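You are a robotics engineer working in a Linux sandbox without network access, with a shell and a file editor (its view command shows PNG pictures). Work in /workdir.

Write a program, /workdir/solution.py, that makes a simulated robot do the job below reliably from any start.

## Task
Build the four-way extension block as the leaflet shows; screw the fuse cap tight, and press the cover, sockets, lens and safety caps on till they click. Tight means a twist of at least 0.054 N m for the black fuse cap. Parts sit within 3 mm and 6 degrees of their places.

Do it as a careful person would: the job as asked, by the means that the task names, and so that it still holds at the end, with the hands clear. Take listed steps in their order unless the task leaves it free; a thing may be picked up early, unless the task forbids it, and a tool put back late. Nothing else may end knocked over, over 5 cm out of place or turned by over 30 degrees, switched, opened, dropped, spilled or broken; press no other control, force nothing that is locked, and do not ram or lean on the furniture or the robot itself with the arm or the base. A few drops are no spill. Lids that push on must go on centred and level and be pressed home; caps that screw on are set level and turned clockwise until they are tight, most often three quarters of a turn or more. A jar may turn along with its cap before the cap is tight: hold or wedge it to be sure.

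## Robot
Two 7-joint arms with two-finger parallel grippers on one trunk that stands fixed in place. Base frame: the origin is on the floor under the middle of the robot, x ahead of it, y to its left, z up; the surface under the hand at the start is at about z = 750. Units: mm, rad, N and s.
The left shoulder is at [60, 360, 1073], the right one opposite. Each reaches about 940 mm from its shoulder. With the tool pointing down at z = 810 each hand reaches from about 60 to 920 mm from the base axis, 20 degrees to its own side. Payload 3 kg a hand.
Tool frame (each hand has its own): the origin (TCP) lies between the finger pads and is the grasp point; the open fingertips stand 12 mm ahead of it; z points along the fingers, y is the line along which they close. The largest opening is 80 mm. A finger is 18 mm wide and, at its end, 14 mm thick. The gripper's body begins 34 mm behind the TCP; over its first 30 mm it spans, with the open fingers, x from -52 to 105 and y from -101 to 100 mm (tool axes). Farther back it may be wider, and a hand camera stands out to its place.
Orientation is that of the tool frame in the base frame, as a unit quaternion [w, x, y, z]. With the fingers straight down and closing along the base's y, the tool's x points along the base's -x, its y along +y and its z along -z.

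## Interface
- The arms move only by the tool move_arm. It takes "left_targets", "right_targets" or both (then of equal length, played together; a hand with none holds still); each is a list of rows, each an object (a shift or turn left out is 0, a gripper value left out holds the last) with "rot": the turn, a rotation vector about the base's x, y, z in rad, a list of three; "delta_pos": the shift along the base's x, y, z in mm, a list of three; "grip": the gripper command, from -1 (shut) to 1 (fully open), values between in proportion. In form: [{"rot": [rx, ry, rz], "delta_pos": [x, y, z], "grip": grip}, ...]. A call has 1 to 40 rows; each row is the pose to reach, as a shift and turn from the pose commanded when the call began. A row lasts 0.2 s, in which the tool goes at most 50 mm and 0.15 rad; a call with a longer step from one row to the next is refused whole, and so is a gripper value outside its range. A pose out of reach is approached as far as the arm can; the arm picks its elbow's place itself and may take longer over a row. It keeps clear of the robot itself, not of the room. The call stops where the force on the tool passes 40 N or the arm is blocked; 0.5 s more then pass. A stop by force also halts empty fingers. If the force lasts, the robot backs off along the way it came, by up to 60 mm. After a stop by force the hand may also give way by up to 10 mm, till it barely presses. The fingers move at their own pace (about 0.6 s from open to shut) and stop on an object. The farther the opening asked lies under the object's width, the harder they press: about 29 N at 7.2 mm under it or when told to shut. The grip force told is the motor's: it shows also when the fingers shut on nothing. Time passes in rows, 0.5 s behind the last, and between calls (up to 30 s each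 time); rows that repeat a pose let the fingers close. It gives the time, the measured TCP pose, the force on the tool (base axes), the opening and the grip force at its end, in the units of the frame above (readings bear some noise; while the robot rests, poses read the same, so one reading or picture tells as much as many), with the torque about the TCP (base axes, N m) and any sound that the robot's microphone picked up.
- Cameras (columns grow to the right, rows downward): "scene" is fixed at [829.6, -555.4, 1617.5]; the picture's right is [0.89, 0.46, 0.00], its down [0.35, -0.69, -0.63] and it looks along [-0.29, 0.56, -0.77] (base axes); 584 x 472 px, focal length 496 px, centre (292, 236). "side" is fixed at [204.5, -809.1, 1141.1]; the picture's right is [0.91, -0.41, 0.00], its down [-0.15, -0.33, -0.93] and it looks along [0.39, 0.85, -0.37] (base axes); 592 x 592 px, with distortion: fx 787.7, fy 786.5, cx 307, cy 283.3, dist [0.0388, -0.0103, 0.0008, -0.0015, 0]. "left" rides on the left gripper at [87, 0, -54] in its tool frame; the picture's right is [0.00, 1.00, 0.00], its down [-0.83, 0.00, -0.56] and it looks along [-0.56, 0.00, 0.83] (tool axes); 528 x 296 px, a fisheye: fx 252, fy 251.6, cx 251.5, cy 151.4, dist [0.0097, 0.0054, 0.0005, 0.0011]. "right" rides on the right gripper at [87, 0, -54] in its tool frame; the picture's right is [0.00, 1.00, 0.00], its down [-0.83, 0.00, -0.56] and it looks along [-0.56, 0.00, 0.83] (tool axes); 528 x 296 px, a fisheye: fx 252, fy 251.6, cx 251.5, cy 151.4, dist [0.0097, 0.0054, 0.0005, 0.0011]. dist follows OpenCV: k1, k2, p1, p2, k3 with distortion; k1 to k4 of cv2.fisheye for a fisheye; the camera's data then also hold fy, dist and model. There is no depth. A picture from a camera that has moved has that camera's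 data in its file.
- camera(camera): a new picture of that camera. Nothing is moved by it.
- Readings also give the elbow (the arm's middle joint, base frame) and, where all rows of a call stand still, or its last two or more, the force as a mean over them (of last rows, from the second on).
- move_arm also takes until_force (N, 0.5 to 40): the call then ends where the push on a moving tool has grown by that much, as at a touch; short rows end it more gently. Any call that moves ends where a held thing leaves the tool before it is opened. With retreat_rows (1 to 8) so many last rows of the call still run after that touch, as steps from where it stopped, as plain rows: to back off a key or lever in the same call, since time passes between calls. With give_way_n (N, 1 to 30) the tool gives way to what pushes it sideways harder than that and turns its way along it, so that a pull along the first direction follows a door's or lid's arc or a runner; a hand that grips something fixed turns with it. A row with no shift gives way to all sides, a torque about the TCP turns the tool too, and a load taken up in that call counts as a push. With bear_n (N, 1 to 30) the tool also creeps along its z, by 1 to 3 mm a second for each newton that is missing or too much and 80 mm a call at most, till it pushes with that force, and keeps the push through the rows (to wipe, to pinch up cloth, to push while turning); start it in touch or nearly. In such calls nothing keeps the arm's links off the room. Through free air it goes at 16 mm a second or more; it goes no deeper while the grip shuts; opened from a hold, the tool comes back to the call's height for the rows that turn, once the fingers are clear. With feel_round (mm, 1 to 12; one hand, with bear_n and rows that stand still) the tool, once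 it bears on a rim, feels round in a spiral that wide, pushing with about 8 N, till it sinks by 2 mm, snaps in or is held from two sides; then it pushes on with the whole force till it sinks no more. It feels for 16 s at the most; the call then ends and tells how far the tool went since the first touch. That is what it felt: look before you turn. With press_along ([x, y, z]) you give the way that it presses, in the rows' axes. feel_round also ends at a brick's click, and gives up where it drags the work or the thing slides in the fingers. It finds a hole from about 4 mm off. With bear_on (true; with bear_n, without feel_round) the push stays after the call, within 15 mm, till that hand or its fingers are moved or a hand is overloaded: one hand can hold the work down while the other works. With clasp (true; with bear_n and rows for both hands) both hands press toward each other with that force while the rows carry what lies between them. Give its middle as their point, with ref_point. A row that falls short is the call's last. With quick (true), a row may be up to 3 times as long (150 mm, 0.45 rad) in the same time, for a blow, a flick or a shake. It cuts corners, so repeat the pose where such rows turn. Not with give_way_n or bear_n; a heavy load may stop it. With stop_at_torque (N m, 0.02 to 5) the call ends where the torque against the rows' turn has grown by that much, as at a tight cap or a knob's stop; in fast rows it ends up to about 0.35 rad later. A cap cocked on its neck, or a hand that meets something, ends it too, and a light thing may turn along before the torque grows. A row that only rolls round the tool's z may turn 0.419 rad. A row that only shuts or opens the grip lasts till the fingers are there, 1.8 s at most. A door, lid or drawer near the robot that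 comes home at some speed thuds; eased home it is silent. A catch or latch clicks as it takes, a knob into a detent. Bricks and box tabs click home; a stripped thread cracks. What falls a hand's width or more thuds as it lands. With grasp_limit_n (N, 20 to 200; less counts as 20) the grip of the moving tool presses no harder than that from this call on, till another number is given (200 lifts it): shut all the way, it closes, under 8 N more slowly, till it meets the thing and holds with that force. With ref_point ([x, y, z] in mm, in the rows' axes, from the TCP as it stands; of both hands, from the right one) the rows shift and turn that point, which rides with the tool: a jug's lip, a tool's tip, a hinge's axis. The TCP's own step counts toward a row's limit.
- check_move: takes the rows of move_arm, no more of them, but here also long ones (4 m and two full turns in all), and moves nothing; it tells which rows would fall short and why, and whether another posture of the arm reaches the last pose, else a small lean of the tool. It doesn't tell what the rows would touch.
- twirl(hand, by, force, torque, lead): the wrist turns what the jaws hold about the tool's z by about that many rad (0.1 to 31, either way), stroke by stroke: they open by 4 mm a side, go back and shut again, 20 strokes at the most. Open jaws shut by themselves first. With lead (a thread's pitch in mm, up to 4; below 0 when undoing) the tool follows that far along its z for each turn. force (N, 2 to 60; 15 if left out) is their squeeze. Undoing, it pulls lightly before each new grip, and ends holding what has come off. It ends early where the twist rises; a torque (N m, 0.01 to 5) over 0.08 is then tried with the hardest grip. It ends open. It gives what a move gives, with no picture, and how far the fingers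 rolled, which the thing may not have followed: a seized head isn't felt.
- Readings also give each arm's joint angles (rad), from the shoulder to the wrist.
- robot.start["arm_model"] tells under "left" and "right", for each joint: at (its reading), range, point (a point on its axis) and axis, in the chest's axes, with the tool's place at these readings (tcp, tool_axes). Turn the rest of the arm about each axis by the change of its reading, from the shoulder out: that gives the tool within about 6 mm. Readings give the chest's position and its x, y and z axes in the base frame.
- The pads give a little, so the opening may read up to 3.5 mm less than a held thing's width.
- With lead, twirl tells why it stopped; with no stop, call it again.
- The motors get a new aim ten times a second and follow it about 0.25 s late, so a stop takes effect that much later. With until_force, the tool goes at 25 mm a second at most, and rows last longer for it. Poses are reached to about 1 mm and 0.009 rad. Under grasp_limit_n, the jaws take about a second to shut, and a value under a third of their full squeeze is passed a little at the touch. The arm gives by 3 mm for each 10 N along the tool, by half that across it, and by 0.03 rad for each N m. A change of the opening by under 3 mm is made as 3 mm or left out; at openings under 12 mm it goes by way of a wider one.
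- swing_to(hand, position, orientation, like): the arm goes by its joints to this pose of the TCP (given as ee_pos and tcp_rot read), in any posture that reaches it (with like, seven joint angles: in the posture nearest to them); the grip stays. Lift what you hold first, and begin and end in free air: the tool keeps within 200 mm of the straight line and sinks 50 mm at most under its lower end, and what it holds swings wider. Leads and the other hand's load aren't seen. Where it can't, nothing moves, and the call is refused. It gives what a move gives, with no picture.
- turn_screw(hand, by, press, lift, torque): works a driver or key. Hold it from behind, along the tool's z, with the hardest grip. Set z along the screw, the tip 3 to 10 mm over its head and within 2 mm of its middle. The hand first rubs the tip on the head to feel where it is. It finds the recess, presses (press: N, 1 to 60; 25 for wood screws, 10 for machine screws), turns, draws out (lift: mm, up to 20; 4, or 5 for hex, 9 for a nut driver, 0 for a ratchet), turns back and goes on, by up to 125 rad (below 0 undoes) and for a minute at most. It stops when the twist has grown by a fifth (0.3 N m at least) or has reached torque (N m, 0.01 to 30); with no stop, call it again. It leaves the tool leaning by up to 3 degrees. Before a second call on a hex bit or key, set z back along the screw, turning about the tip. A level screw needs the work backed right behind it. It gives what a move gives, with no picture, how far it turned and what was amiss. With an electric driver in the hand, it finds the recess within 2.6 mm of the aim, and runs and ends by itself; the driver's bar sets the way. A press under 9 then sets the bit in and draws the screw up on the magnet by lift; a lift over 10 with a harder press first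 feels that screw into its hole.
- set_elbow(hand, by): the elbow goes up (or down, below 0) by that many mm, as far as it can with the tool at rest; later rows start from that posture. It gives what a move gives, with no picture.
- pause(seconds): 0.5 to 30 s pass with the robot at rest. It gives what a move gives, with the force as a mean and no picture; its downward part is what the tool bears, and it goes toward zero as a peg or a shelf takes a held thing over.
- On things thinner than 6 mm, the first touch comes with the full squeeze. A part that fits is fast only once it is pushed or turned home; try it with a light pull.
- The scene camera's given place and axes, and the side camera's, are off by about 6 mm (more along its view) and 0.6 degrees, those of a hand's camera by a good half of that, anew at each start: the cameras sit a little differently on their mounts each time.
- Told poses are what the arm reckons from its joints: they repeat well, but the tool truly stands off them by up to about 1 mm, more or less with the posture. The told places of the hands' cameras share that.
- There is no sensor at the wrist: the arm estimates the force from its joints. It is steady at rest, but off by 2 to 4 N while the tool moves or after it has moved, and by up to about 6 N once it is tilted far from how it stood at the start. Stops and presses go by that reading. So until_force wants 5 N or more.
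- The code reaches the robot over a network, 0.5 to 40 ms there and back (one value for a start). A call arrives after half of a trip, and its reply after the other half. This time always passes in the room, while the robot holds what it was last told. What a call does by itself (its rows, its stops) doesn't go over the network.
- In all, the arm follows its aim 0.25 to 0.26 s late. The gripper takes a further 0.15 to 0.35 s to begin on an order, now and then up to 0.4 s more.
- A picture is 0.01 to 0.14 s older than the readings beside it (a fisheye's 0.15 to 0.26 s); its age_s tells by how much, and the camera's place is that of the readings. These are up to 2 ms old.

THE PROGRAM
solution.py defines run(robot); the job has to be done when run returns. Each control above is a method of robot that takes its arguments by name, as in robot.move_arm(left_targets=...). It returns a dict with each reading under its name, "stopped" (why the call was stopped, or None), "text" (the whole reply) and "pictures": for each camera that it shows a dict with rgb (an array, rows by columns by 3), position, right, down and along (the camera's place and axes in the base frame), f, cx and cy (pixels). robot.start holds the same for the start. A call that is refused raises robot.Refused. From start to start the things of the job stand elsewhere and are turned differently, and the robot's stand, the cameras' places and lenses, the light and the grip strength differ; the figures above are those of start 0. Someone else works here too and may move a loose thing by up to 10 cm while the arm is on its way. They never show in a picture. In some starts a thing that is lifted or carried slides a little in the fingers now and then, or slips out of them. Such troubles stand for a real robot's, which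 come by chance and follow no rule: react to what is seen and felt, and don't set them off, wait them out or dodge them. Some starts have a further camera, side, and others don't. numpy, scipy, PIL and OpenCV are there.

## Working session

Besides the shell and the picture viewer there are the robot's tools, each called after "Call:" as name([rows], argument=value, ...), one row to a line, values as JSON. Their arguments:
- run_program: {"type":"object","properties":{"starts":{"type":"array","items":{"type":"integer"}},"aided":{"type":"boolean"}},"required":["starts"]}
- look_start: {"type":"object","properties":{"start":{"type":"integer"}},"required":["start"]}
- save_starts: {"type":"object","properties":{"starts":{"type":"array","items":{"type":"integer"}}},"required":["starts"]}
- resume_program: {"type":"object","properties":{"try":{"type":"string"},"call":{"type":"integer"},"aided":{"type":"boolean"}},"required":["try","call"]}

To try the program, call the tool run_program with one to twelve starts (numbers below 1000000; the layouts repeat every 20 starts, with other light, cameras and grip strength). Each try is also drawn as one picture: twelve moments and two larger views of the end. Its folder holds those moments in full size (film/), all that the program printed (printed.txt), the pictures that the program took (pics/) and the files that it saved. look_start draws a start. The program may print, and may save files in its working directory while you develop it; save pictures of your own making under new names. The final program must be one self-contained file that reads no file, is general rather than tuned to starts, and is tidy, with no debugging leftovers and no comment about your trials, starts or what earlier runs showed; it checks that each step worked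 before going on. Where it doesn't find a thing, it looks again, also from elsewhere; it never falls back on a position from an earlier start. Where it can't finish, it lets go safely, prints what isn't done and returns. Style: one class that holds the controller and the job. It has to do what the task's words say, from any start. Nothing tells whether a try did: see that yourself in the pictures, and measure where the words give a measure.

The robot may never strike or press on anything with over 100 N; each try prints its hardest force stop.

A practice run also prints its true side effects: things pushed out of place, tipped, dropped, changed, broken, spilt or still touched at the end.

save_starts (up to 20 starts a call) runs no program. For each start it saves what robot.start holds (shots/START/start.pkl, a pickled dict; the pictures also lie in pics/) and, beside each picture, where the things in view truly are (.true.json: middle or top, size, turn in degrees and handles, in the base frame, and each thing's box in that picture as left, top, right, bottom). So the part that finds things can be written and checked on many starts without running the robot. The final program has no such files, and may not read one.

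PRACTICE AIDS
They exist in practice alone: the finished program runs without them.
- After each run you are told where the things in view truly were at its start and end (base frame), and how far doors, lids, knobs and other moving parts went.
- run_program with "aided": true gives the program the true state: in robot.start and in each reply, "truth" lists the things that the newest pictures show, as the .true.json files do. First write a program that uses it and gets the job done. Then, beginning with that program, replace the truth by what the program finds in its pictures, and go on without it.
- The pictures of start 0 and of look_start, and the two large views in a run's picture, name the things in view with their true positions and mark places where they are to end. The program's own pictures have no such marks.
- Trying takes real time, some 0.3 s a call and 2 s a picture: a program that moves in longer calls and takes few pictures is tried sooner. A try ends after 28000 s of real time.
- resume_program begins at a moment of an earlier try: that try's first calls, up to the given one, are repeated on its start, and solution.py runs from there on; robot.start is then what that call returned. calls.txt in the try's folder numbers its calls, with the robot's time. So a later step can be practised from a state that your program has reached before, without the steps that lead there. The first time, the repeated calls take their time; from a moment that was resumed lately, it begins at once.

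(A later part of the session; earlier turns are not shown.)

View /workdir/tmp/m.png

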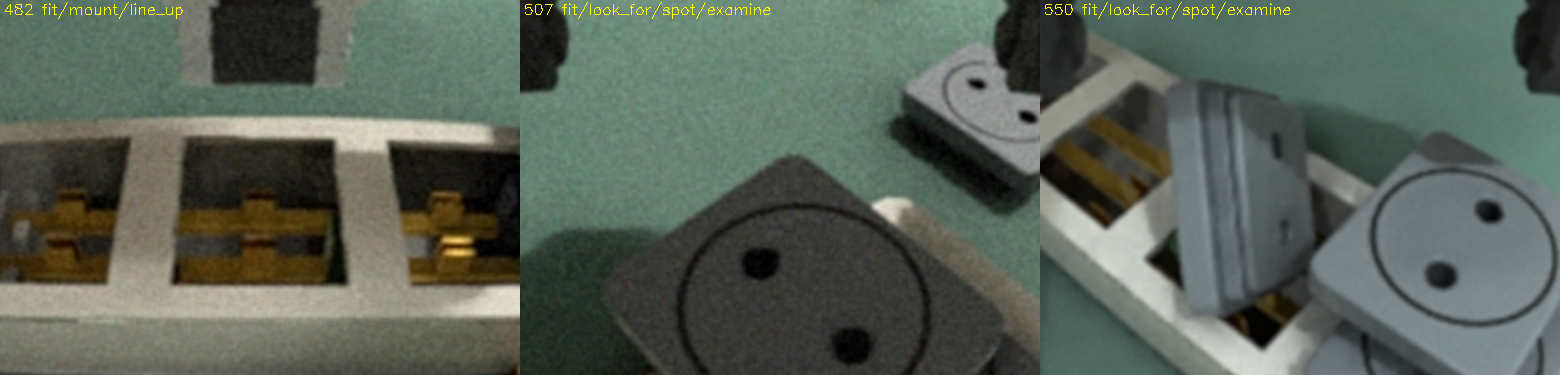

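```bash
cd /workdir && wc -l src/*.py && cat src/a_geom.py src/b_kit.py
```

```text
  182 src/a_geom.py
  195 src/b_kit.py
  334 src/c_vision.py
  737 src/d_job.py
 1448 total
"""Builds the four-way extension block in the order of its leaflet.

Every part is a small set of convex solids.  The hand cameras find a part by its colour and
measure its pose by fitting the solids' edges to the picture: on the table, in the fingers and
once more in its place.  Poses are 4 x 4 matrices; units are mm, rad, N and s.
"""
import contextlib
import itertools
from types import SimpleNamespace as Record

import cv2
import numpy as np
from scipy.spatial import ConvexHull
from scipy.spatial.transform import Rotation

DEG = np.pi / 180


# ---------------------------------------------------------------------------------- poses

def shift(x=0.0, y=0.0, z=0.0):
    pose = np.eye(4)
    pose[:3, 3] = x, y, z
    return pose


def spin(x=0.0, y=0.0, z=0.0):
    pose = np.eye(4)
    pose[:3, :3] = cv2.Rodrigues(np.array([x, y, z], float))[0]
    return pose


def inverse(pose):
    return np.linalg.inv(pose)


def carry(pose, points):
    return np.asarray(points, float) @ pose[:3, :3].T + pose[:3, 3]


def nudge(pose, step):
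    """The pose shifted by step[:3] and turned by step[3:] about its origin, in the outer axes."""
    moved = spin(*step[3:]) @ pose
    moved[:3, 3] = pose[:3, 3] + step[:3]
    return moved


def step_between(start, end):
    """The step for which nudge(start, step) is end."""
    turn = Rotation.from_matrix(end[:3, :3] @ start[:3, :3].T).as_rotvec()
    return np.r_[end[:3, 3] - start[:3, 3], turn]


def raised(pose, by):
    return shift(z=by) @ pose


def levelled(pose, z):
    return shift(*pose[:2, 3], z) @ spin(z=np.arctan2(pose[1, 0], pose[0, 0]))


def straight(start, end, stride=40.0):
    """Poses from start (left out) to end, in steps that a row can make."""
    step = step_between(start, end)
    count = int(max(length(step[:3]) / stride, length(step[3:]) / 0.14)) + 1
    return [nudge(start, step * (n + 1) / count) for n in range(count)]


def wrapped(angle, around=0.0):
    return (angle - around + np.pi) % (2 * np.pi) - np.pi + around


def length(vectors):
    return np.linalg.norm(vectors, axis=-1)


def unit(vectors):
    return vectors / np.maximum(length(vectors), 1e-9)[..., None]


def dot(first, second):
    return (first * second).sum(-1)


# --------------------------------------------------------------------------------- shapes

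def solid(colour, size, levels, at=(0, 0), radius=0.0):
    """A convex solid over a rounded rectangle; a level is a height or a (height, inset) pair."""
    count = 1 if radius == 0 else 7 if radius > 4.5 else 4
    corners = []
    for level in levels:
        z, inset = level if isinstance(level, tuple) else (level, 0.0)
        bend = max(radius - inset, 0.0)
        for quarter, signs in enumerate(((1, 1), (-1, 1), (-1, -1), (1, -1))):
            middle = np.add(at, np.multiply(signs, np.divide(size, 2) - inset - bend))
            for angle in (quarter + np.linspace(0, 1, count)) * np.pi / 2:
                corners.append([*(middle + bend * np.array([np.cos(angle), np.sin(angle)])), z])
    return Record(colour=colour, hull=ConvexHull(np.array(corners)), round=2 * radius == max(size) and not any(at))


def disc(colour, diameter, levels, at=(0, 0)):
    return solid(colour, (diameter, diameter), levels, at, diameter / 2)


def inlay(z):
    """The levels of a marking or hole in a face at height z."""
    return z - 1.0, z + 0.02


def shape(*solids, pitch=2.0):
    """Solids with sample points on their edges and faces."""
    edges, faces, planes = [], [], []
    for item in solids:
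        hull, colour = item.hull, COLOUR_NAMES.index(item.colour)
        triangles, normals = hull.points[hull.simplices], hull.equations[:, :3]
        planes.append(np.unique(hull.equations.round(5) + 0.0, axis=0))
        for a, k in itertools.product(range(len(triangles)), range(3)):
            b = hull.neighbors[a, k]
            if b < a or normals[a] @ normals[b] > 0.9999:
                continue
            start, end = np.delete(triangles[a], k, axis=0)
            along, span = unit(end - start), length(end - start)
            inward = [np.cross(along, np.cross(triangles[f].mean(0) - start, along)) for f in (a, b)]
            count = max(1, round(span / pitch))
            edges += [np.r_[start + (end - start) * (i + 0.5) / count, along, normals[a], normals[b],
                            unit(inward[0]), unit(inward[1]), span / count / pitch, colour]
                      for i in range(count)]
        sides = triangles[:, 1:] - triangles[:, :1]
        area = np.cumsum(length(np.cross(sides[:, 0], sides[:, 1])) / 2)
        index = np.arange(max(4, int(area[-1] / (2 * pitch) ** 2))) + 0.5
        which = np.searchsorted(area, index / len(index) * area[-1])
        mix = index[:, None] * [0.7549, 0.5698] % 1
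        mix = np.where(mix.sum(1, keepdims=True) > 1, 1 - mix, mix)
        points = triangles[which, 0] + (mix[:, :, None] * sides[which]).sum(1)
        faces.append(np.c_[points, normals[which], np.full(len(index), colour)])
    edges, faces = np.array(edges), np.vstack(faces)
    body = Record(points=edges[:, :3], tangents=edges[:, 3:6], normals=edges[:, 6:12].reshape(-1, 2, 3),
                  inward=edges[:, 12:18].reshape(-1, 2, 3), weights=edges[:, 18],
                  colours=edges[:, 19].astype(int), planes=np.vstack(planes),
                  starts=np.cumsum([0] + [len(p) for p in planes[:-1]]),
                  corners=np.vstack([s.hull.points[s.hull.vertices] for s in solids]))
    body.low, body.high = body.corners.min(0), body.corners.max(0)
    body.span = body.high - body.low
    body.round = all(item.round for item in solids)
    body.faces = faces[gap_to(body, faces[:, :3] + 0.01 * faces[:, 3:6]) > 0]
    return body


def gap_to(body, points):
    """How far points (in the body's frame) lie outside the body, at least; below 0 inside it."""
    heights = points @ body.planes[:, :3].T + body.planes[:, 3]
    return np.maximum.reduceat(heights, body.starts, axis=1).min(1)


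def collide(first, second):
    """Whether two bodies, each given as (body, pose), cut into each other."""
    for (body, pose), (other, other_pose) in ((first, second), (second, first)):
        points = carry(inverse(pose) @ other_pose, other.points)
        points = points[((points > body.low) & (points < body.high)).all(1)]
        if len(points) and gap_to(body, points).min() < 0:
            return True
    return False


def misfit(body, pose, other_pose):
    """How far the body's corners lie apart at two poses, at most."""
    return length(carry(pose, body.corners) - carry(other_pose, body.corners)).max()


def hidden(body, pose, points):
    """Which points the body hides from an eye at the origin."""
    back = inverse(pose)
    near = carry(back, points - 0.35 * unit(points))
    height = near @ body.planes[:, :3].T + body.planes[:, 3] + 0.03
    rate = (back[:3, 3] - near) @ body.planes[:, :3].T
    rate[np.abs(rate) < 1e-9] = 1e-9
    crossing = -height / rate
    enter = np.maximum.reduceat(np.where(rate < 0, crossing, 0), body.starts, axis=1)
    leave = np.minimum.reduceat(np.where(rate > 0, crossing, 1), body.starts, axis=1)
    return (np.maximum(enter, 0) < np.minimum(leave, 1)).any(1)


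# ------------------------------------------------------------------------------------ kit
# A part's frame has its origin under its middle, z up and y along the block, toward the inlet.

# A colour runs between two hues (log red/green, log blue/green), with some slack and a range of brightness.
COLOURS = {"white": ((-0.01, -0.04), (0.03, -0.08), 0.07, (40, 400)),
           "grey": ((-0.05, 0.01), (-0.03, 0.05), 0.05, (25, 145)),
           "black": ((-0.13, -0.08), (0.08, -0.07), 0.12, (0, 52)),
           "hole": ((-0.05, 0.02), (0.02, -0.05), 0.15, (0, 50)),
           "red": ((0.6, -0.09), (1.35, -0.36), 0.2, (12, 140)),
           "orange": ((0.46, -0.7), (0.57, -1.5), 0.09, (25, 170)),
           "yellow": ((0.14, -0.7), (0.22, -1.6), 0.07, (25, 220)),
           "wood": ((0.2, -0.3), (0.28, -0.43), 0.08, (12, 110)),
           "brass": ((0.13, -0.55), (0.27, -0.95), 0.15, (15, 250)),
           "brown": ((0.33, -0.31), (0.43, -0.42), 0.08, (10, 90)),
           "green": ((-0.45, -0.42), (-1.03, -0.78), 0.18, (12, 140)),
           "blue": ((-0.3, 0.35), (-0.68, 0.64), 0.18, (15, 160)),
           "steel": ((-0.11, -0.09), (0.03, -0.03), 0.08, (35, 240)),
           "sand": ((-0.06, -0.13), (0.12, -0.22), 0.07, (35, 160)),
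           "mat": ((-0.23, -0.08), (-0.19, -0.08), 0.045, (35, 140)),
           "sheen": ((-0.03, -0.02), (0.02, 0.01), 0.05, (45, 90)),
           "gleam": ((0.0, 0.0), (0.1, -0.5), 0.12, (190, 500)),
           "window": None}
GLARES = {"black": "sheen", "brass": "gleam"}
MAT_RGB = (70, 90, 82)
COLOUR_NAMES = list(COLOURS)
UNDERSIDE = -0.02, 1.0
WINDOWS = (-128, -28, -78, 22)
BROAD = 40
TABLE_Z = 750
BOARD_THICKNESS = 12
DOWN = np.diag([-1.0, 1.0, -1.0, 1.0])
MOUNT = shift(86.5, 0, -53.5) @ spin(y=-np.arctan2(87, 128)) @ spin(z=np.pi / 2)


def base_shape():
    solids = [solid("white", (58, 330), (0, 3), radius=7.5), solid("white", (44, 2.5), (0, 15.8), (0, -163.75)),
              solid("white", (32.1, 26.1), (2, 11.8), (0, 120)), solid("window", (28.5, 22.5), inlay(11.8), (0, 120)),
              solid("white", (33.8, 2), (2, 11.6), (0, 141.4)),
              disc("black", 14.3, (2, 32.7), (0, 64)), disc("hole", 8.6, inlay(32.7), (0, 64))]
    for side in (1, -1):
        solids += [solid("white", (2.5, 316), (0, 15.8), (side * 27.75, 0)),
                   solid("white", (7.4, 2.5), (0, 15.8), (side * 18.3, 163.75)),
                   solid("white", (2.2, 21), (2, 11.6), (side * 15.8, 152)),
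                   solid("white", (44, 3), (2, 10.8), (0, side * 97.15 - 53))]
        solids += [solid("white", (5.4, 4), (2, 11.3), (x, side * 88.25 - 53)) for x in (7.5, -7.5)]
    return shape(*solids, pitch=3)


def cover_shape():
    return shape(solid("white", (58, 330), (0, 15), radius=7.5), solid("window", (27.2, 21.1), inlay(15), (0, 120)),
                 disc("window", 7.6, inlay(15), (0, 92)), disc("window", 15.7, inlay(15), (0, 64)),
                 *[solid("window", (43, 37), inlay(15), (0, y)) for y in WINDOWS], pitch=3)


def mark(colour, point, size, hole=False):
    """What gives a part away in a picture: a blob of a colour, or a hole in that colour."""
    return Record(colour=colour, point=np.array(point, float), size=size, hole=hole)


def grips(across, width, floor, at=(0, 0), cost=0.0, sideways=(), tilts=range(-21, 50, 7), exact=True):
    """Ways to pinch a part across its x or y with the fingertips no lower than floor: the tool's pose in
    the part's frame at several tilts and shifts sideways.  A grip that is not exact only fetches the part."""
    return [Record(frame=shift(*at, floor) @ spin(z=(across == "x") * np.pi / 2 + flip)
                   @ shift(side, 0, 12 * np.cos(tilt) + 9.5 * abs(np.sin(tilt))) @ spin(y=tilt) @ DOWN,
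                   width=width, aside=abs(side), exact=exact and abs(side) < 7,
                   cost=cost + abs(side) / 10 + (tilt / 0.35) ** 2 * (1 + (tilt < 0)))
            for flip in (0, np.pi) for side in (0, *sideways, *np.negative(sideways)) for tilt in np.radians(tilts)]


def holds(across, width, depth, frame=spin(y=np.pi)):
    """Ways to pinch a fallen part that leave its top free: so deep past the origin of a frame, against its z."""
    return [Record(frame=frame @ grip.frame, width=width, cost=grip.aside / 10)
            for grip in grips(across, width, -depth, sideways=(3.2, 6.4, 9.6), tilts=range(-90, 91, 15))]


def endwise(body, turns):
    """Ways to pinch a small part that lies on its side from end to end."""
    frames = [shift(z=body.span[2] / 2) @ spin(z=n * np.pi / 2) @ spin(y=np.pi / 2) for n in range(max(4 // turns, 1))]
    return [hold for frame in frames for hold in holds("x", body.span[2], body.span[:2].min() / 2 - 1, frame)
            if body.span.max() < BROAD]


def stance(body, sign, tilt=(0, 0), height=0.0):
    """A way in which a loose part shows: its shape, its mark and its pose over the ground."""
    rest = spin(*np.radians(tilt))
    return Record(body=body, mark=sign, rest=raised(rest, height - carry(rest, body.corners)[:, 2].min()))


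def part(name, body, sign, turns=1, travel=9, slack=1.5, clicks=False, pinches=(), perch=None, housed=(),
         tippy=False, falls=(), fallen_sign=None, fallen_pinches=()):
    """A kind of part.  It looks the same at so many turns about z, sinks by travel into its place (less
    slack under a light push), and may wait in a holder: perch above the mat, or in the stances housed.
    After a fall it may lie tilted about x and y by one of the pairs of degrees in falls."""
    return Record(name=name, body=body, turns=turns, travel=travel, slack=slack, clicks=clicks, tippy=tippy,
                  grips=sorted(pinches, key=lambda grip: grip.cost), holds=fallen_pinches, fetches=endwise(body, turns),
                  stances=housed or [stance(body, sign, height=z) for z in (perch, 0) if z is not None],
                  falls=[stance(body, fallen_sign if fallen_sign and length(tilt) > 30 else sign, tilt)
                         for tilt in falls])


def like_poses(kind, pose):
    return [pose @ spin(z=2 * np.pi * n / kind.turns) for n in range(kind.turns)]


def rail(colour, y):
    body = shape(solid(colour, (9.5, 15.7), (0, 19.3), (0, y)), solid("brass", (6, 190), (0, 3)),
                 *[solid("brass", (4.1, 8.2), (2, 11.5), (0, clip)) for clip in (-75, -25, 25, 75)])
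    strip = [hold for place in {-50, 0, 50} - {y} for side in (1, -1)
             for hold in holds("x", 3, 2.5, shift(0, place, 1.5) @ spin(y=side * np.pi / 2))]
    return part(colour + " rail", body, mark(colour, (0, y, 14), 14), turns=1 if y else 2,
                pinches=grips("y", 16, 12.5, (0, y)), perch=6, falls=[(7, 0), (-7, 0), (0, 90), (0, -90)],
                fallen_sign=mark(colour, (0, y, 10), 16), fallen_pinches=strip)


ROUND = 24
FUSE_SOLIDS = disc("steel", 6.2, (0, 6.5)), disc("sand", 5.7, (6.5, 25.5)), disc("steel", 6.2, (25.5, 32))
BASE = part("base", base_shape(), mark("black", (0, 64, 22), 17))
INLET = part(
    "inlet", shape(solid("black", (28, 20), (0, 22.6)), solid("window", (20.6, 2), (5, 17.2), (0, 9.02)),
                   *[disc("brass", 3.2, (21, 23.4), (x, -5)) for x in (-8, 0, 8)], pitch=1.5),
    mark("black", (0, 0, 3), 26), travel=13, slack=2, pinches=grips("x", 28, 14.3) + grips("y", 20, 11, cost=0.5),
    falls=[(90, 0), (-90, 0), (0, 90), (0, -90), (180, 0)], fallen_sign=mark("black", (0, 0, 11), 26),
    fallen_pinches=holds("x", 28, 11.5) + holds("y", 20, 11.5))
SWITCH = part(
    "switch", shape(solid("black", (25.2, 18.3), (0, 30)), solid("red", (19.9, 14), (30, (34, 0.25)), radius=2),
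                    pitch=1.5),
    mark("red", (0, 0, 33), 18), turns=2, slack=3, pinches=grips("x", 26, 16) + grips("y", 20, 24, cost=1.5),
    falls=[(90, 0), (0, 90), (180, 0)], fallen_sign=mark("black", (0, 0, 15), 28),
    fallen_pinches=holds("x", 26, 13) + holds("y", 20, 13))
BROWN, GREEN, BLUE = rail("brown", 50), rail("green", 0), rail("blue", -50)
COVER = part(
    "cover", cover_shape(), mark("white", (0, 64, 15), 16, hole=True), slack=2.5, clicks=True,
    pinches=grips("x", 58, 3, sideways=(50,)) + grips("y", 13, 9, (0, -3), cost=1)
    + [grip for y, bar in ((-53, 13), (-103, 13), (-155.75, 18.5), (147.75, 34.5))
       for grip in grips("y", bar, 5, (0, y), cost=abs(y) / 20, exact=False)],
    falls=[(7, 0), (0, 15), (0, -15), (0, 30), (0, -30)])
FUSE = part(
    "fuse", shape(*FUSE_SOLIDS, pitch=1), mark("sand", (0, 0, 20), 8), ROUND, travel=19, slack=5,
    pinches=grips("y", 6, 22), tippy=True, falls=[(0, 0), (90, 0)], fallen_pinches=holds("y", 6, 17),
    housed=[stance(shape(*FUSE_SOLIDS, disc("wood", 17, (0, 13)), pitch=1.5), mark("wood", (0, 0, 8), 17))])
FUSE_CAP = part(
    "fuse cap", shape(disc("black", 20.4, ((0, 0.7), 3, 13.5, (17, 0.7))), disc("hole", 8.5, UNDERSIDE), pitch=1.5),
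    mark("black", (0, 0, 6), 21), ROUND, travel=13, slack=8.5, pinches=grips("y", 21, 5),
    falls=[(90, 0), (180, 0)], fallen_sign=mark("black", (0, 0, 10), 21), fallen_pinches=holds("y", 21, 12))
LENS = part(
    "lens", shape(disc("orange", 5.4, ((0, 0.5), 2, 6)), disc("orange", 12.7, (5.6, 12.8, (16, 1.1), (17.8, 2.9))),
                  pitch=1),
    mark("orange", (0, 0, 13), 13), ROUND, travel=6, slack=2.8, clicks=True, perch=6,
    pinches=grips("x", 13, 9, sideways=(4,)), tippy=True, falls=[(55, 0), (90, 0), (180, 0)],
    fallen_sign=mark("orange", (0, 0, 11), 13), fallen_pinches=holds("y", 6, 4.8))
SOCKET = part(
    "socket", shape(solid("grey", (40.6, 34.6), ((0, 0.4), 1, 6.5)),
                    solid("grey", (47.9, 41.9), ((5.9, 0.7), 6.6, 13.4, (14, 0.6)), radius=4),
                    disc("window", 37.8, (13, 14.005)),
                    *[disc("hole", 5.8, face, (x, 0)) for x in (-9.5, 9.5) for face in (inlay(14), UNDERSIDE)],
                    pitch=1.5),
    mark("grey", (9.5, 0, 14), 6, hole=True), turns=2, travel=6, slack=2.4, clicks=True,
    pinches=grips("x", 48, 7.5, sideways=(7, 13)) + grips("y", 42, 7.5, sideways=(8, 16)),
    falls=[(25, 0), (0, 25), (180, 0), (155, 0), (0, 155)], fallen_sign=mark("grey", (9.5, 0, 0), 6, hole=True),
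    fallen_pinches=holds("x", 48, 12.5) + holds("y", 42, 12.5))
SAFETY_CAP = part(
    "safety cap", shape(disc("yellow", 33, (9.6, 12.3)),
                        solid("yellow", (24, 11.8), (12, 21.3, (22.3, 0.9)), radius=1.5),
                        *[disc("yellow", 4.2, ((0, 0.6), 2, 10), (x, 0)) for x in (-9.5, 9.5)], pitch=1.5),
    mark("yellow", (0, 0, 15), 30), turns=2, travel=10, slack=6, clicks=True, perch=3,
    pinches=grips("y", 11.5, 15) + grips("x", 24, 15, cost=1.5), tippy=True,
    falls=[(34, 0), (134, 0), (180, 0)], fallen_sign=mark("yellow", (0, 0, 12), 30),
    fallen_pinches=holds("x", 23.5, 8.5))

LEAFLET = [(INLET, shift(0, 153, 3)), (SWITCH, shift(0, 120, 3)),
           (BROWN, shift(-15, -53, 3)), (GREEN, shift(0, -53, 3)), (BLUE, shift(15, -53, 3)),
           (COVER, shift(0, 0, 16)), (FUSE, shift(0, 64, 14)), (FUSE_CAP, shift(0, 64, 33.3)), (LENS, shift(0, 92, 25)),
           *[(SOCKET, shift(0, y, 25)) for y in WINDOWS], *[(SAFETY_CAP, shift(0, y, 29)) for y in (-78, -128)]]
# The height of the block's top at each step.
DECKS = [16] * 6 + [31] * 7 + [39] * 3

FINGER = shape(solid("black", (20, 16), (-9, 11), (0, 7)), solid("white", (23, 24), (-45, -7), (0, 16)), pitch=5)
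FINGER_ROOM = shape(solid("black", (20, 18), (-9, 12), (0, 9.5)), solid("white", (24, 30), (-45, -9), (0, 17)))
OPEN_PADS = shape(*[solid("black", (18.95, 8.86), (-5.2, 8.9), (0, y)) for y in (-44.43, 44.43)], pitch=1)
OPEN_PADS.weights *= np.abs(OPEN_PADS.points[:, 1]) > 42
PALM = shape(solid("white", (72, 210), (-110, -29)), solid("black", (30, 50), (-100, -44), (-42, 0)),
             solid("black", (56, 42), (-105, -41), (97, 0)), disc("white", 110, (-260, -105)), pitch=5)
BOARD = shape(solid("mat", (335, 900), (-BOARD_THICKNESS, 0), (57.5, 0)), solid("wood", (82, 354), (0, 6)), pitch=6)
# Out of bounds for the hand: the table, the leaflet's stand and the room beside the board.
SURROUNDINGS = shape(solid("white", (1200, 1400), (-100, -BOARD_THICKNESS)),
                     *[solid("white", (300, 490), (-BOARD_THICKNESS, z), (380 + 0.55 * z, 0))
                       for z in range(30, 331, 50)],
                     *[solid("white", (1200, 200), (-BOARD_THICKNESS, 500), (0, y)) for y in (-660, 660)], pitch=40)


def hand_bodies(tool, width):
    """The room that the hand needs to close on a width, or to let go of it, as (body, pose)."""
    return [(PALM, tool), *[(FINGER_ROOM, tool @ spin(z=turn) @ shift(y=width / 2)) for turn in (0, np.pi)]]
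```

```bash
cd /workdir && cat src/c_vision.py
```

```text
# --------------------------------------------------------------------------------- vision

CLEAR, FAINT = 0.3, 0.15
FLAT = (4, 4, 0.01, 1e-4, 1e-4, 0.15)
FREE = (5, 5, 5, 0.15, 0.15, 0.15)
ASKEW = (5, 5, 5, 0.3, 0.3, 0.3)
WIDE = (7, 5, 4, 3, 2, 2)


def view_of(picture):
    """A picture made ready for measuring, with its camera where the picture tells."""
    eye = shift(*picture["position"])
    eye[:3, :3] = Rotation.from_matrix(np.c_[picture["right"], picture["down"], picture["along"]]).as_matrix()
    image = cv2.GaussianBlur(picture["rgb"].astype(np.float32), (0, 0), 0.6)
    valid = np.zeros(image.shape[:2], np.float32)
    valid[4:-4, 4:-4] = 1
    if picture.get("model") == "fisheye":
        rows, columns = np.indices(valid.shape)
        valid[np.hypot(columns - picture["cx"], rows - picture["cy"]) > 1.06 * picture["f"]] = 0
    return Record(lens=picture, eye=eye, image=image, valid=valid, gain=np.ones(3), screens=[])


def white_balance(view):
    """The gains that give the green mat in a view its known colour."""
    values = view.image[view.valid > 0]
    green = values[(values[:, 1] > 1.04 * values[:, ::2].max(1)) & (values[:, 1] > 30)]
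    return np.divide(MAT_RGB, np.median(green, 0)) if len(green) > 500 else np.ones(3)


def project(lens, points):
    """Pixels of points given in the camera's frame."""
    k = lens.get("dist", np.zeros(5))
    across, depth = points[..., :2], points[..., 2:]
    if lens.get("model") == "fisheye":
        radius = np.maximum(length(across), 1e-9)[..., None]
        angle = np.arctan2(radius, depth)
        square = angle ** 2
        flat = across / radius * angle * (1 + square * (k[0] + square * (k[1] + square * (k[2] + square * k[3]))))
    else:
        x, y = np.moveaxis(np.clip(across / np.maximum(depth, 1e-3), -1.5, 1.5), -1, 0)
        square = x * x + y * y
        gain = 1 + square * (k[0] + square * (k[1] + square * k[4]))
        flat = np.stack([x * gain + 2 * k[2] * x * y + k[3] * (square + 2 * x * x),
                         y * gain + 2 * k[3] * x * y + k[2] * (square + 2 * y * y)], -1)
    return flat * (lens["f"], lens.get("fy", lens["f"])) + (lens["cx"], lens["cy"])


def pixels_at(image, pixels):
    """The image's values at pixels of any leading shape; 0 outside it."""
    flat = np.asarray(pixels, np.float32).reshape(-1, 2)
    padded = np.pad(flat, ((0, 1024 - len(flat) % 1024), (0, 0))).reshape(-1, 1024, 2)
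    values = cv2.remap(image, padded, None, cv2.INTER_LINEAR).reshape(-1, *image.shape[2:])
    return values[:len(flat)].reshape(pixels.shape[:-1] + image.shape[2:])


def in_sight(view, points, screens):
    """Which points (camera frame) lie in the picture, with no screen (body, pose) before them."""
    pixels = project(view.lens, points)
    seen = (points[..., 2] > 0) & (pixels_at(view.valid, pixels) > 0.99)
    for body, pose in screens:
        if seen.any():
            seen[seen] = ~hidden(body, pose, points[seen])
    return seen


def visible_edges(view, body, pose, screens=()):
    """The edge samples that the view shows of a body at a pose in the camera's frame."""
    points = carry(pose, body.points)
    normals = body.normals @ pose[:3, :3].T
    facing = -dot(normals, unit(points)[:, None])
    outline = (facing[:, 0] > 0) != (facing[:, 1] > 0)
    crease = (facing > 0.12).all(1) & (dot(normals[:, 0], normals[:, 1]) < 0.6)
    index = np.flatnonzero(outline | crease)
    index = index[in_sight(view, points[index], [(body, pose), *screens])]
    points, outline = points[index], outline[index]
    face = np.where(outline, facing[index].argmax(1), (normals[index] @ view.eye[2, :3]).argmax(1))
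    pixels = project(view.lens, points)
    along = project(view.lens, points + 0.1 * body.tangents[index] @ pose[:3, :3].T) - pixels
    inward = np.where(outline[:, None], -unit(body.normals[index].sum(1)), 0) * 0.2 + body.inward[index, face]
    inward = project(view.lens, points + 0.1 * inward @ pose[:3, :3].T) - pixels
    across = unit(along[:, ::-1] * (1, -1))
    across *= np.where(dot(across, inward) > 0, -1, 1)[:, None]
    weights = body.weights[index] * np.minimum(length(along) / 0.15, 1) * np.where(outline, 1, 0.5)
    return Record(index=index, points=body.points[index], pixels=pixels, across=across, weights=weights,
                  outline=outline, colours=body.colours[index])


def edge_strength(edges, outward, level):
    """How well colour steps (outward, on a mean level) suit their edges: white is the brighter
    side of its edges, a hole the darker one, and black the darker side of its outline."""
    names = np.array(COLOUR_NAMES)[edges.colours]
    sign = 1.0 * ((names == "hole") | (names == "window") | (names == "black") & edges.outline) - (names == "white")
    size = length(outward) / (level + 25)
    return np.where(sign[:, None] * outward.sum(-1) >= 0, size, 0)


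def match_edges(view, edges, reach):
    """For each edge sample, the offset across it of the best step in the picture, and its strength."""
    offsets = np.arange(-reach - 1.5, reach + 1.6, 0.5)
    sideways = edges.across[:, ::-1] * (1, -1)
    spots = edges.pixels[:, None] + offsets[:, None] * edges.across[:, None]
    profile = np.mean([pixels_at(view.image, spots + s * sideways[:, None]) for s in (-1.2, 0, 1.2)], 0)
    outward = profile[:, 4:] - profile[:, :-4] + profile[:, 3:-1] - profile[:, 1:-3]
    strength = edge_strength(edges, outward, profile.mean((1, 2))[:, None])
    before, middle, after = strength[:, :-2], strength[:, 1:-1], strength[:, 2:]
    peaks = np.where((middle >= before) & (middle > after), middle, 0)
    best = (np.sqrt(peaks) * np.exp(-0.7 * (offsets[3:-3] / reach) ** 2)).argmax(1)
    pick = np.arange(len(best)), best
    bend = np.minimum(before[pick] - 2 * middle[pick] + after[pick], -1e-6)
    fine = np.clip(0.25 * (before[pick] - after[pick]) / bend, -0.25, 0.25)
    return offsets[3:-3][best] + fine, peaks[pick]


def fit_edges(sights, place, spread, reaches=(4, 3, 2, 2)):
    """Finds the unknowns, expected within spread of 0, that lay bodies' edges on the pictures.

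    sights lists (view, body, screens); place(unknowns) gives each body's pose in its camera."""
    spread = np.asarray(spread, float)
    scaled = np.zeros(len(spread))
    for reach in reaches:
        poses = place(scaled * spread)
        trials = [place((scaled + 1e-3 * axis) * spread) for axis in np.eye(len(spread))]
        slopes, misses, weights, trusts = [], [], [], []
        for n, (view, body, screens) in enumerate(sights):
            edges = visible_edges(view, body, poses[n], screens)
            offsets, strength = match_edges(view, edges, reach)
            moved = project(view.lens, np.array([carry(trial[n], edges.points) for trial in trials]))
            slopes.append(dot(moved - edges.pixels, edges.across).T / 1e-3)
            misses.append(offsets)
            weights.append(edges.weights)
            trusts.append(np.clip((strength - 0.08) / 0.25, 0, 1))
        slopes, misses, weights, trusts = map(np.concatenate, (slopes, misses, weights, trusts))
        change = np.zeros(len(spread))
        for width in np.geomspace(reach / 2, 0.5, 5):
            rest = misses - slopes @ change
            weighted = slopes.T * (weights * trusts / (1 + (rest / width) ** 2) ** 2 / 0.6 ** 2)
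            normal = weighted @ slopes + np.eye(len(spread))
            change = np.linalg.solve(normal, weighted @ misses - scaled)
        scaled += change
    close = np.exp(-0.5 * ((misses - slopes @ change) / 0.8) ** 2)
    return Record(unknowns=scaled * spread, doubt=np.sqrt(np.diag(np.linalg.inv(normal))) * spread,
                  support=weights.sum(), quality=(weights * trusts * close).sum() / max(weights.sum(), 1.0))


def sight(view, body, others=()):
    """What fit_edges needs of a body in a view; the fingers and others (body, pose) may hide it."""
    back = inverse(view.eye)
    return view, body, [(screen, back @ pose) for screen, pose in [*view.screens, *others]]


def likeness(values, colour):
    """How likely, from 0 to 1, balanced pixels show a colour in some light or shade."""
    first, last, slack, brightness = COLOURS[colour]
    logs, level, streak = np.log(values + 10), values.mean(-1), np.subtract(last, first)
    hue = logs[..., ::2] - logs[..., 1:2] - first
    off_hue = length(hue - np.clip(hue @ streak / (streak @ streak), 0, 1)[..., None] * streak) / slack
    off_level = np.log((level + 10) / (np.clip(level, *brightness) + 10)) / 0.18
    match = 1 / (1 + off_hue ** 4 + off_level ** 4)
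    if colour in GLARES:
        match = np.maximum(match, 0.5 * likeness(values, GLARES[colour]))
    return match * (1 - 0.8 * likeness(values, "mat")) if colour == "black" else match


def colour_score(view, points, colours, seen):
    """How well the picture bears out the colours of the seen face points (last axis but one)."""
    values = pixels_at(view.image, project(view.lens, points)) * view.gain
    total = weight = 0.0
    for colour in set(colours.astype(int)) - {COLOUR_NAMES.index("window")}:
        mine = colours == colour
        count = seen[..., mine].sum(-1)
        hits = (likeness(values[..., mine, :], COLOUR_NAMES[colour]) * seen[..., mine]).sum(-1)
        total, weight = total + hits / np.maximum(count, 1) ** 0.6, weight + count ** 0.4
    return total / np.maximum(weight, 1)


def colour_match(view, body, screens, pose):
    """The colour score of a body at a pose in the camera's frame."""
    points = carry(pose, body.faces[:, :3])
    return colour_score(view, points, body.faces[:, 6], in_sight(view, points, [(body, pose), *screens]))


def measure(views, body, pose, spread, others=(), frame=None, reaches=(4, 3, 2, 2)):
    """The body's pose near the given one, with a score from 0 to 1 for how well the views show it.

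    spread is the expected error along and about the axes of frame (else of the body's middle)."""
    frame = shift(*carry(pose, (body.low + body.high) / 2)) if frame is None else frame
    if body.round and abs(pose[:3, 2] @ frame[:3, 2]) > 0.9:
        spread = (*spread[:5], 1e-4)
    sights = [sight(view, body, others) for view in views]
    backs = [inverse(view.eye) for view in views]
    within = inverse(frame) @ pose

    def place(step):
        return frame @ nudge(np.eye(4), step) @ within

    fit = fit_edges(sights, lambda step: [back @ place(step) for back in backs], spread, reaches)
    pose = place(fit.unknowns)
    colour = np.mean([colour_match(*seen, back @ pose) for seen, back in zip(sights, backs)])
    return Record(body=body, pose=pose, support=fit.support, score=fit.quality * colour * min(1, fit.support / 8))


def clearest(found):
    return max(found, key=lambda item: item.score)


def unless_beaten(expected, rivals, margin=1.25):
    """The expected finding, or the clearest rival if that is clearer by the margin."""
    rival = clearest([expected, *rivals])
    return rival if rival.score > margin * expected.score + 0.03 else expected


def polished(views, seen, others):
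    """A finding that may lean, fitted anew from poses round it as long as it grows clearer."""
    for _ in range(4):
        frame = shift(*middle(seen))
        starts = [nudge(frame, sign * step) @ inverse(frame) @ seen.pose
                  for step in np.diag([0, 0, 5, 0.1, 0.1, 0])[2:5] for sign in (1, -1)]
        last, seen = seen, unless_beaten(seen, [measure(views, seen.body, pose, FREE, others, reaches=WIDE)
                                                for pose in starts], 1.05)
        if seen is last:
            break
    return seen


def levels_near(ground, *places):
    return {ground(place[:2] + aside) for place in places for aside in itertools.product((-18, 18), repeat=2)}


def footing(ground, item):
    """The heights on which a finding may rest: a small part on that under its middle, a long one on any near it."""
    return levels_near(ground, middle(item)) if item.body.span.max() > 2 * BROAD else {ground(middle(item)[:2])}


def spots_of(view, sign, centre, radius):
    """Places like a mark in the level plane round centre, the likeliest first."""
    ticks = np.arange(-radius - sign.size, radius + sign.size, sign.size / 4)
    grid = np.stack([*np.meshgrid(ticks, ticks), np.zeros((len(ticks),) * 2)], -1) + centre
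    points = carry(inverse(view.eye), grid)
    inner = cv2.GaussianBlur(pixels_at(view.image, project(view.lens, points)), (0, 0), 0.7) * view.gain
    ring = np.array([np.roll(inner, offset, (0, 1))
                     for offset in ((4, 0), (3, 3), (0, 4), (-3, 3), (-4, 0), (-3, -3), (0, -4), (3, -3))])
    blob = np.minimum(length(ring - inner), length((ring + np.roll(ring, 4, 0)) / 2 - inner))
    steps = length(ring) - length(inner) if sign.hole else blob
    contrast = np.sort(steps / (length(ring) + length(inner) + 30), axis=0)[:4].mean(0)
    rating = cv2.GaussianBlur(contrast * likeness(np.median(ring, 0) if sign.hole else inner, sign.colour), (0, 0), 1.2)
    peaks = (rating == cv2.dilate(rating, np.ones((7, 7)))) & (rating > 0.02) & (length(grid - centre) < radius)
    peaks[peaks] = in_sight(view, points[peaks], sight(view, None)[2])
    return grid[peaks][np.argsort(-rating[peaks])]


def likely_poses(view, way, spot):
    """Turns a part in a stance about its mark, held near spot; gives the poses, the likeliest first."""
    body, offset = way.body, carry(way.rest, way.mark.point)
    count = int(np.clip(2 * length((carry(way.rest, body.corners) - offset)[:, :2]).max(), 36, 240))
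    yaws = np.arange(count) * 2 * np.pi / count if not body.round or abs(way.rest[2, 2]) < 0.99 else [0]
    poses = np.array([shift(*spot) @ spin(z=yaw) @ shift(*-offset) @ way.rest for yaw in yaws])
    back, faces = inverse(view.eye), body.faces[::1 + len(body.faces) // 1000]
    points = np.array([carry(back @ pose, faces[:, :3]) for pose in poses])
    seen = dot(faces[:, 3:6] @ (back @ poses)[:, :3, :3].transpose(0, 2, 1), unit(points)) < -0.3
    seen &= in_sight(view, points, [])
    colours = colour_score(view, points, faces[:, 6], seen)
    ticks = np.linspace(-3, 3, 7) if body.span.max() > BROAD else np.linspace(-0.45, 0.45, 17) * way.mark.size
    slips = np.array([(x, y, 0) for x in ticks for y in ticks])
    rated = []
    for n in np.argsort(-colours)[:max(36, count // 4) if colours.max() > 0.25 else 0]:
        edges = visible_edges(view, body, back @ poses[n])
        pixels = project(view.lens, carry(back, carry(poses[n], edges.points)[:, None] + slips))
        outside, inside = (pixels_at(view.image, pixels + side * edges.across[:, None]) for side in (1.5, -1.5))
        strength = np.minimum(edge_strength(edges, outside - inside, (outside + inside).mean(-1) / 2), 0.35)
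        fits = edges.weights @ strength / max(edges.weights.sum(), 4)
        best = np.argsort(-fits)[:5]
        fits = fits[best] * colour_score(view, points[n] + slips[best, None] @ view.eye[:3, :3], faces[:, 6], seen[n])
        rated.append((fits.max(), shift(*slips[best[fits.argmax()]]) @ poses[n]))
    return [pose for _, pose in sorted(rated, key=lambda pair: -pair[0])]


def search(view, stances, ground, centre, radius, others=(), tries=4):
    """Parts that the view shows in one of the stances within radius of centre (x, y), the clearest first.

    ground(place) gives the height of the surface; marks on others (body, pose) are passed over."""
    eye, back, screens, found = view.eye[:3, 3], inverse(view.eye), sight(view, None, others)[2], []
    for way in stances:
        height, tried = carry(way.rest, way.mark.point)[2], set()
        for n, spot in enumerate(spots_of(view, way.mark, np.r_[centre, ground(centre) + height], radius)[:50]):
            ray = (eye - spot) / (eye[2] - spot[2])
            for level in levels_near(ground, *[spot + rise * ray for rise in (-30, 0, 30)]):
                place = spot + (level + height - spot[2]) * ray
                beyond = carry(back, [place - min(height - 1, 16) * ray])
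                if level in levels_near(ground, place) and in_sight(view, beyond, screens)[0]:
                    tried.add(n)
                    poses = likely_poses(view, way, place)[:4]
                    fits = [measure([view], way.body, pose, FLAT, others) for pose in poses]
                    found += [item for item in fits if level in footing(ground, item)]
            if len(tried) == tries:
                break
    return apart(item for item in found if item.score > FAINT and stands_free(item, others))


def stances_near(item):
    """The stances that come nearest to how a loose part is tilted."""
    ways = item.kind.stances + item.kind.falls
    upness = [(item.pose @ inverse(way.rest))[2, 2] for way in ways]
    return [way for way, up in zip(ways, upness) if up > max(upness) - 1e-3]


def middle(item):
    return carry(item.pose, (item.body.low + item.body.high) / 2)


def share_in(item, body, pose):
    """The share of a finding's top that lies in a body, or nearly so."""
    points = carry(item.pose, item.body.faces[::2, :3])
    top = points[points[:, 2] >= np.quantile(points[:, 2], 0.6)]
    return np.mean(gap_to(body, carry(inverse(pose), top)) < 2)


def stands_free(item, others):
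    return all(share_in(item, *other) < 0.25 for other in others)


def overlap(first, second):
    """Whether two findings take up much of the same room."""
    return max(share_in(first, second.body, second.pose), share_in(second, first.body, first.pose)) > 0.3


def apart(found):
    """The findings, the clearest first, without those that overlap a clearer one."""
    kept = []
    for item in sorted(found, key=lambda item: -item.score):
        if item.score > FAINT and not any(overlap(item, other) for other in kept):
            kept.append(item)
    return kept
```

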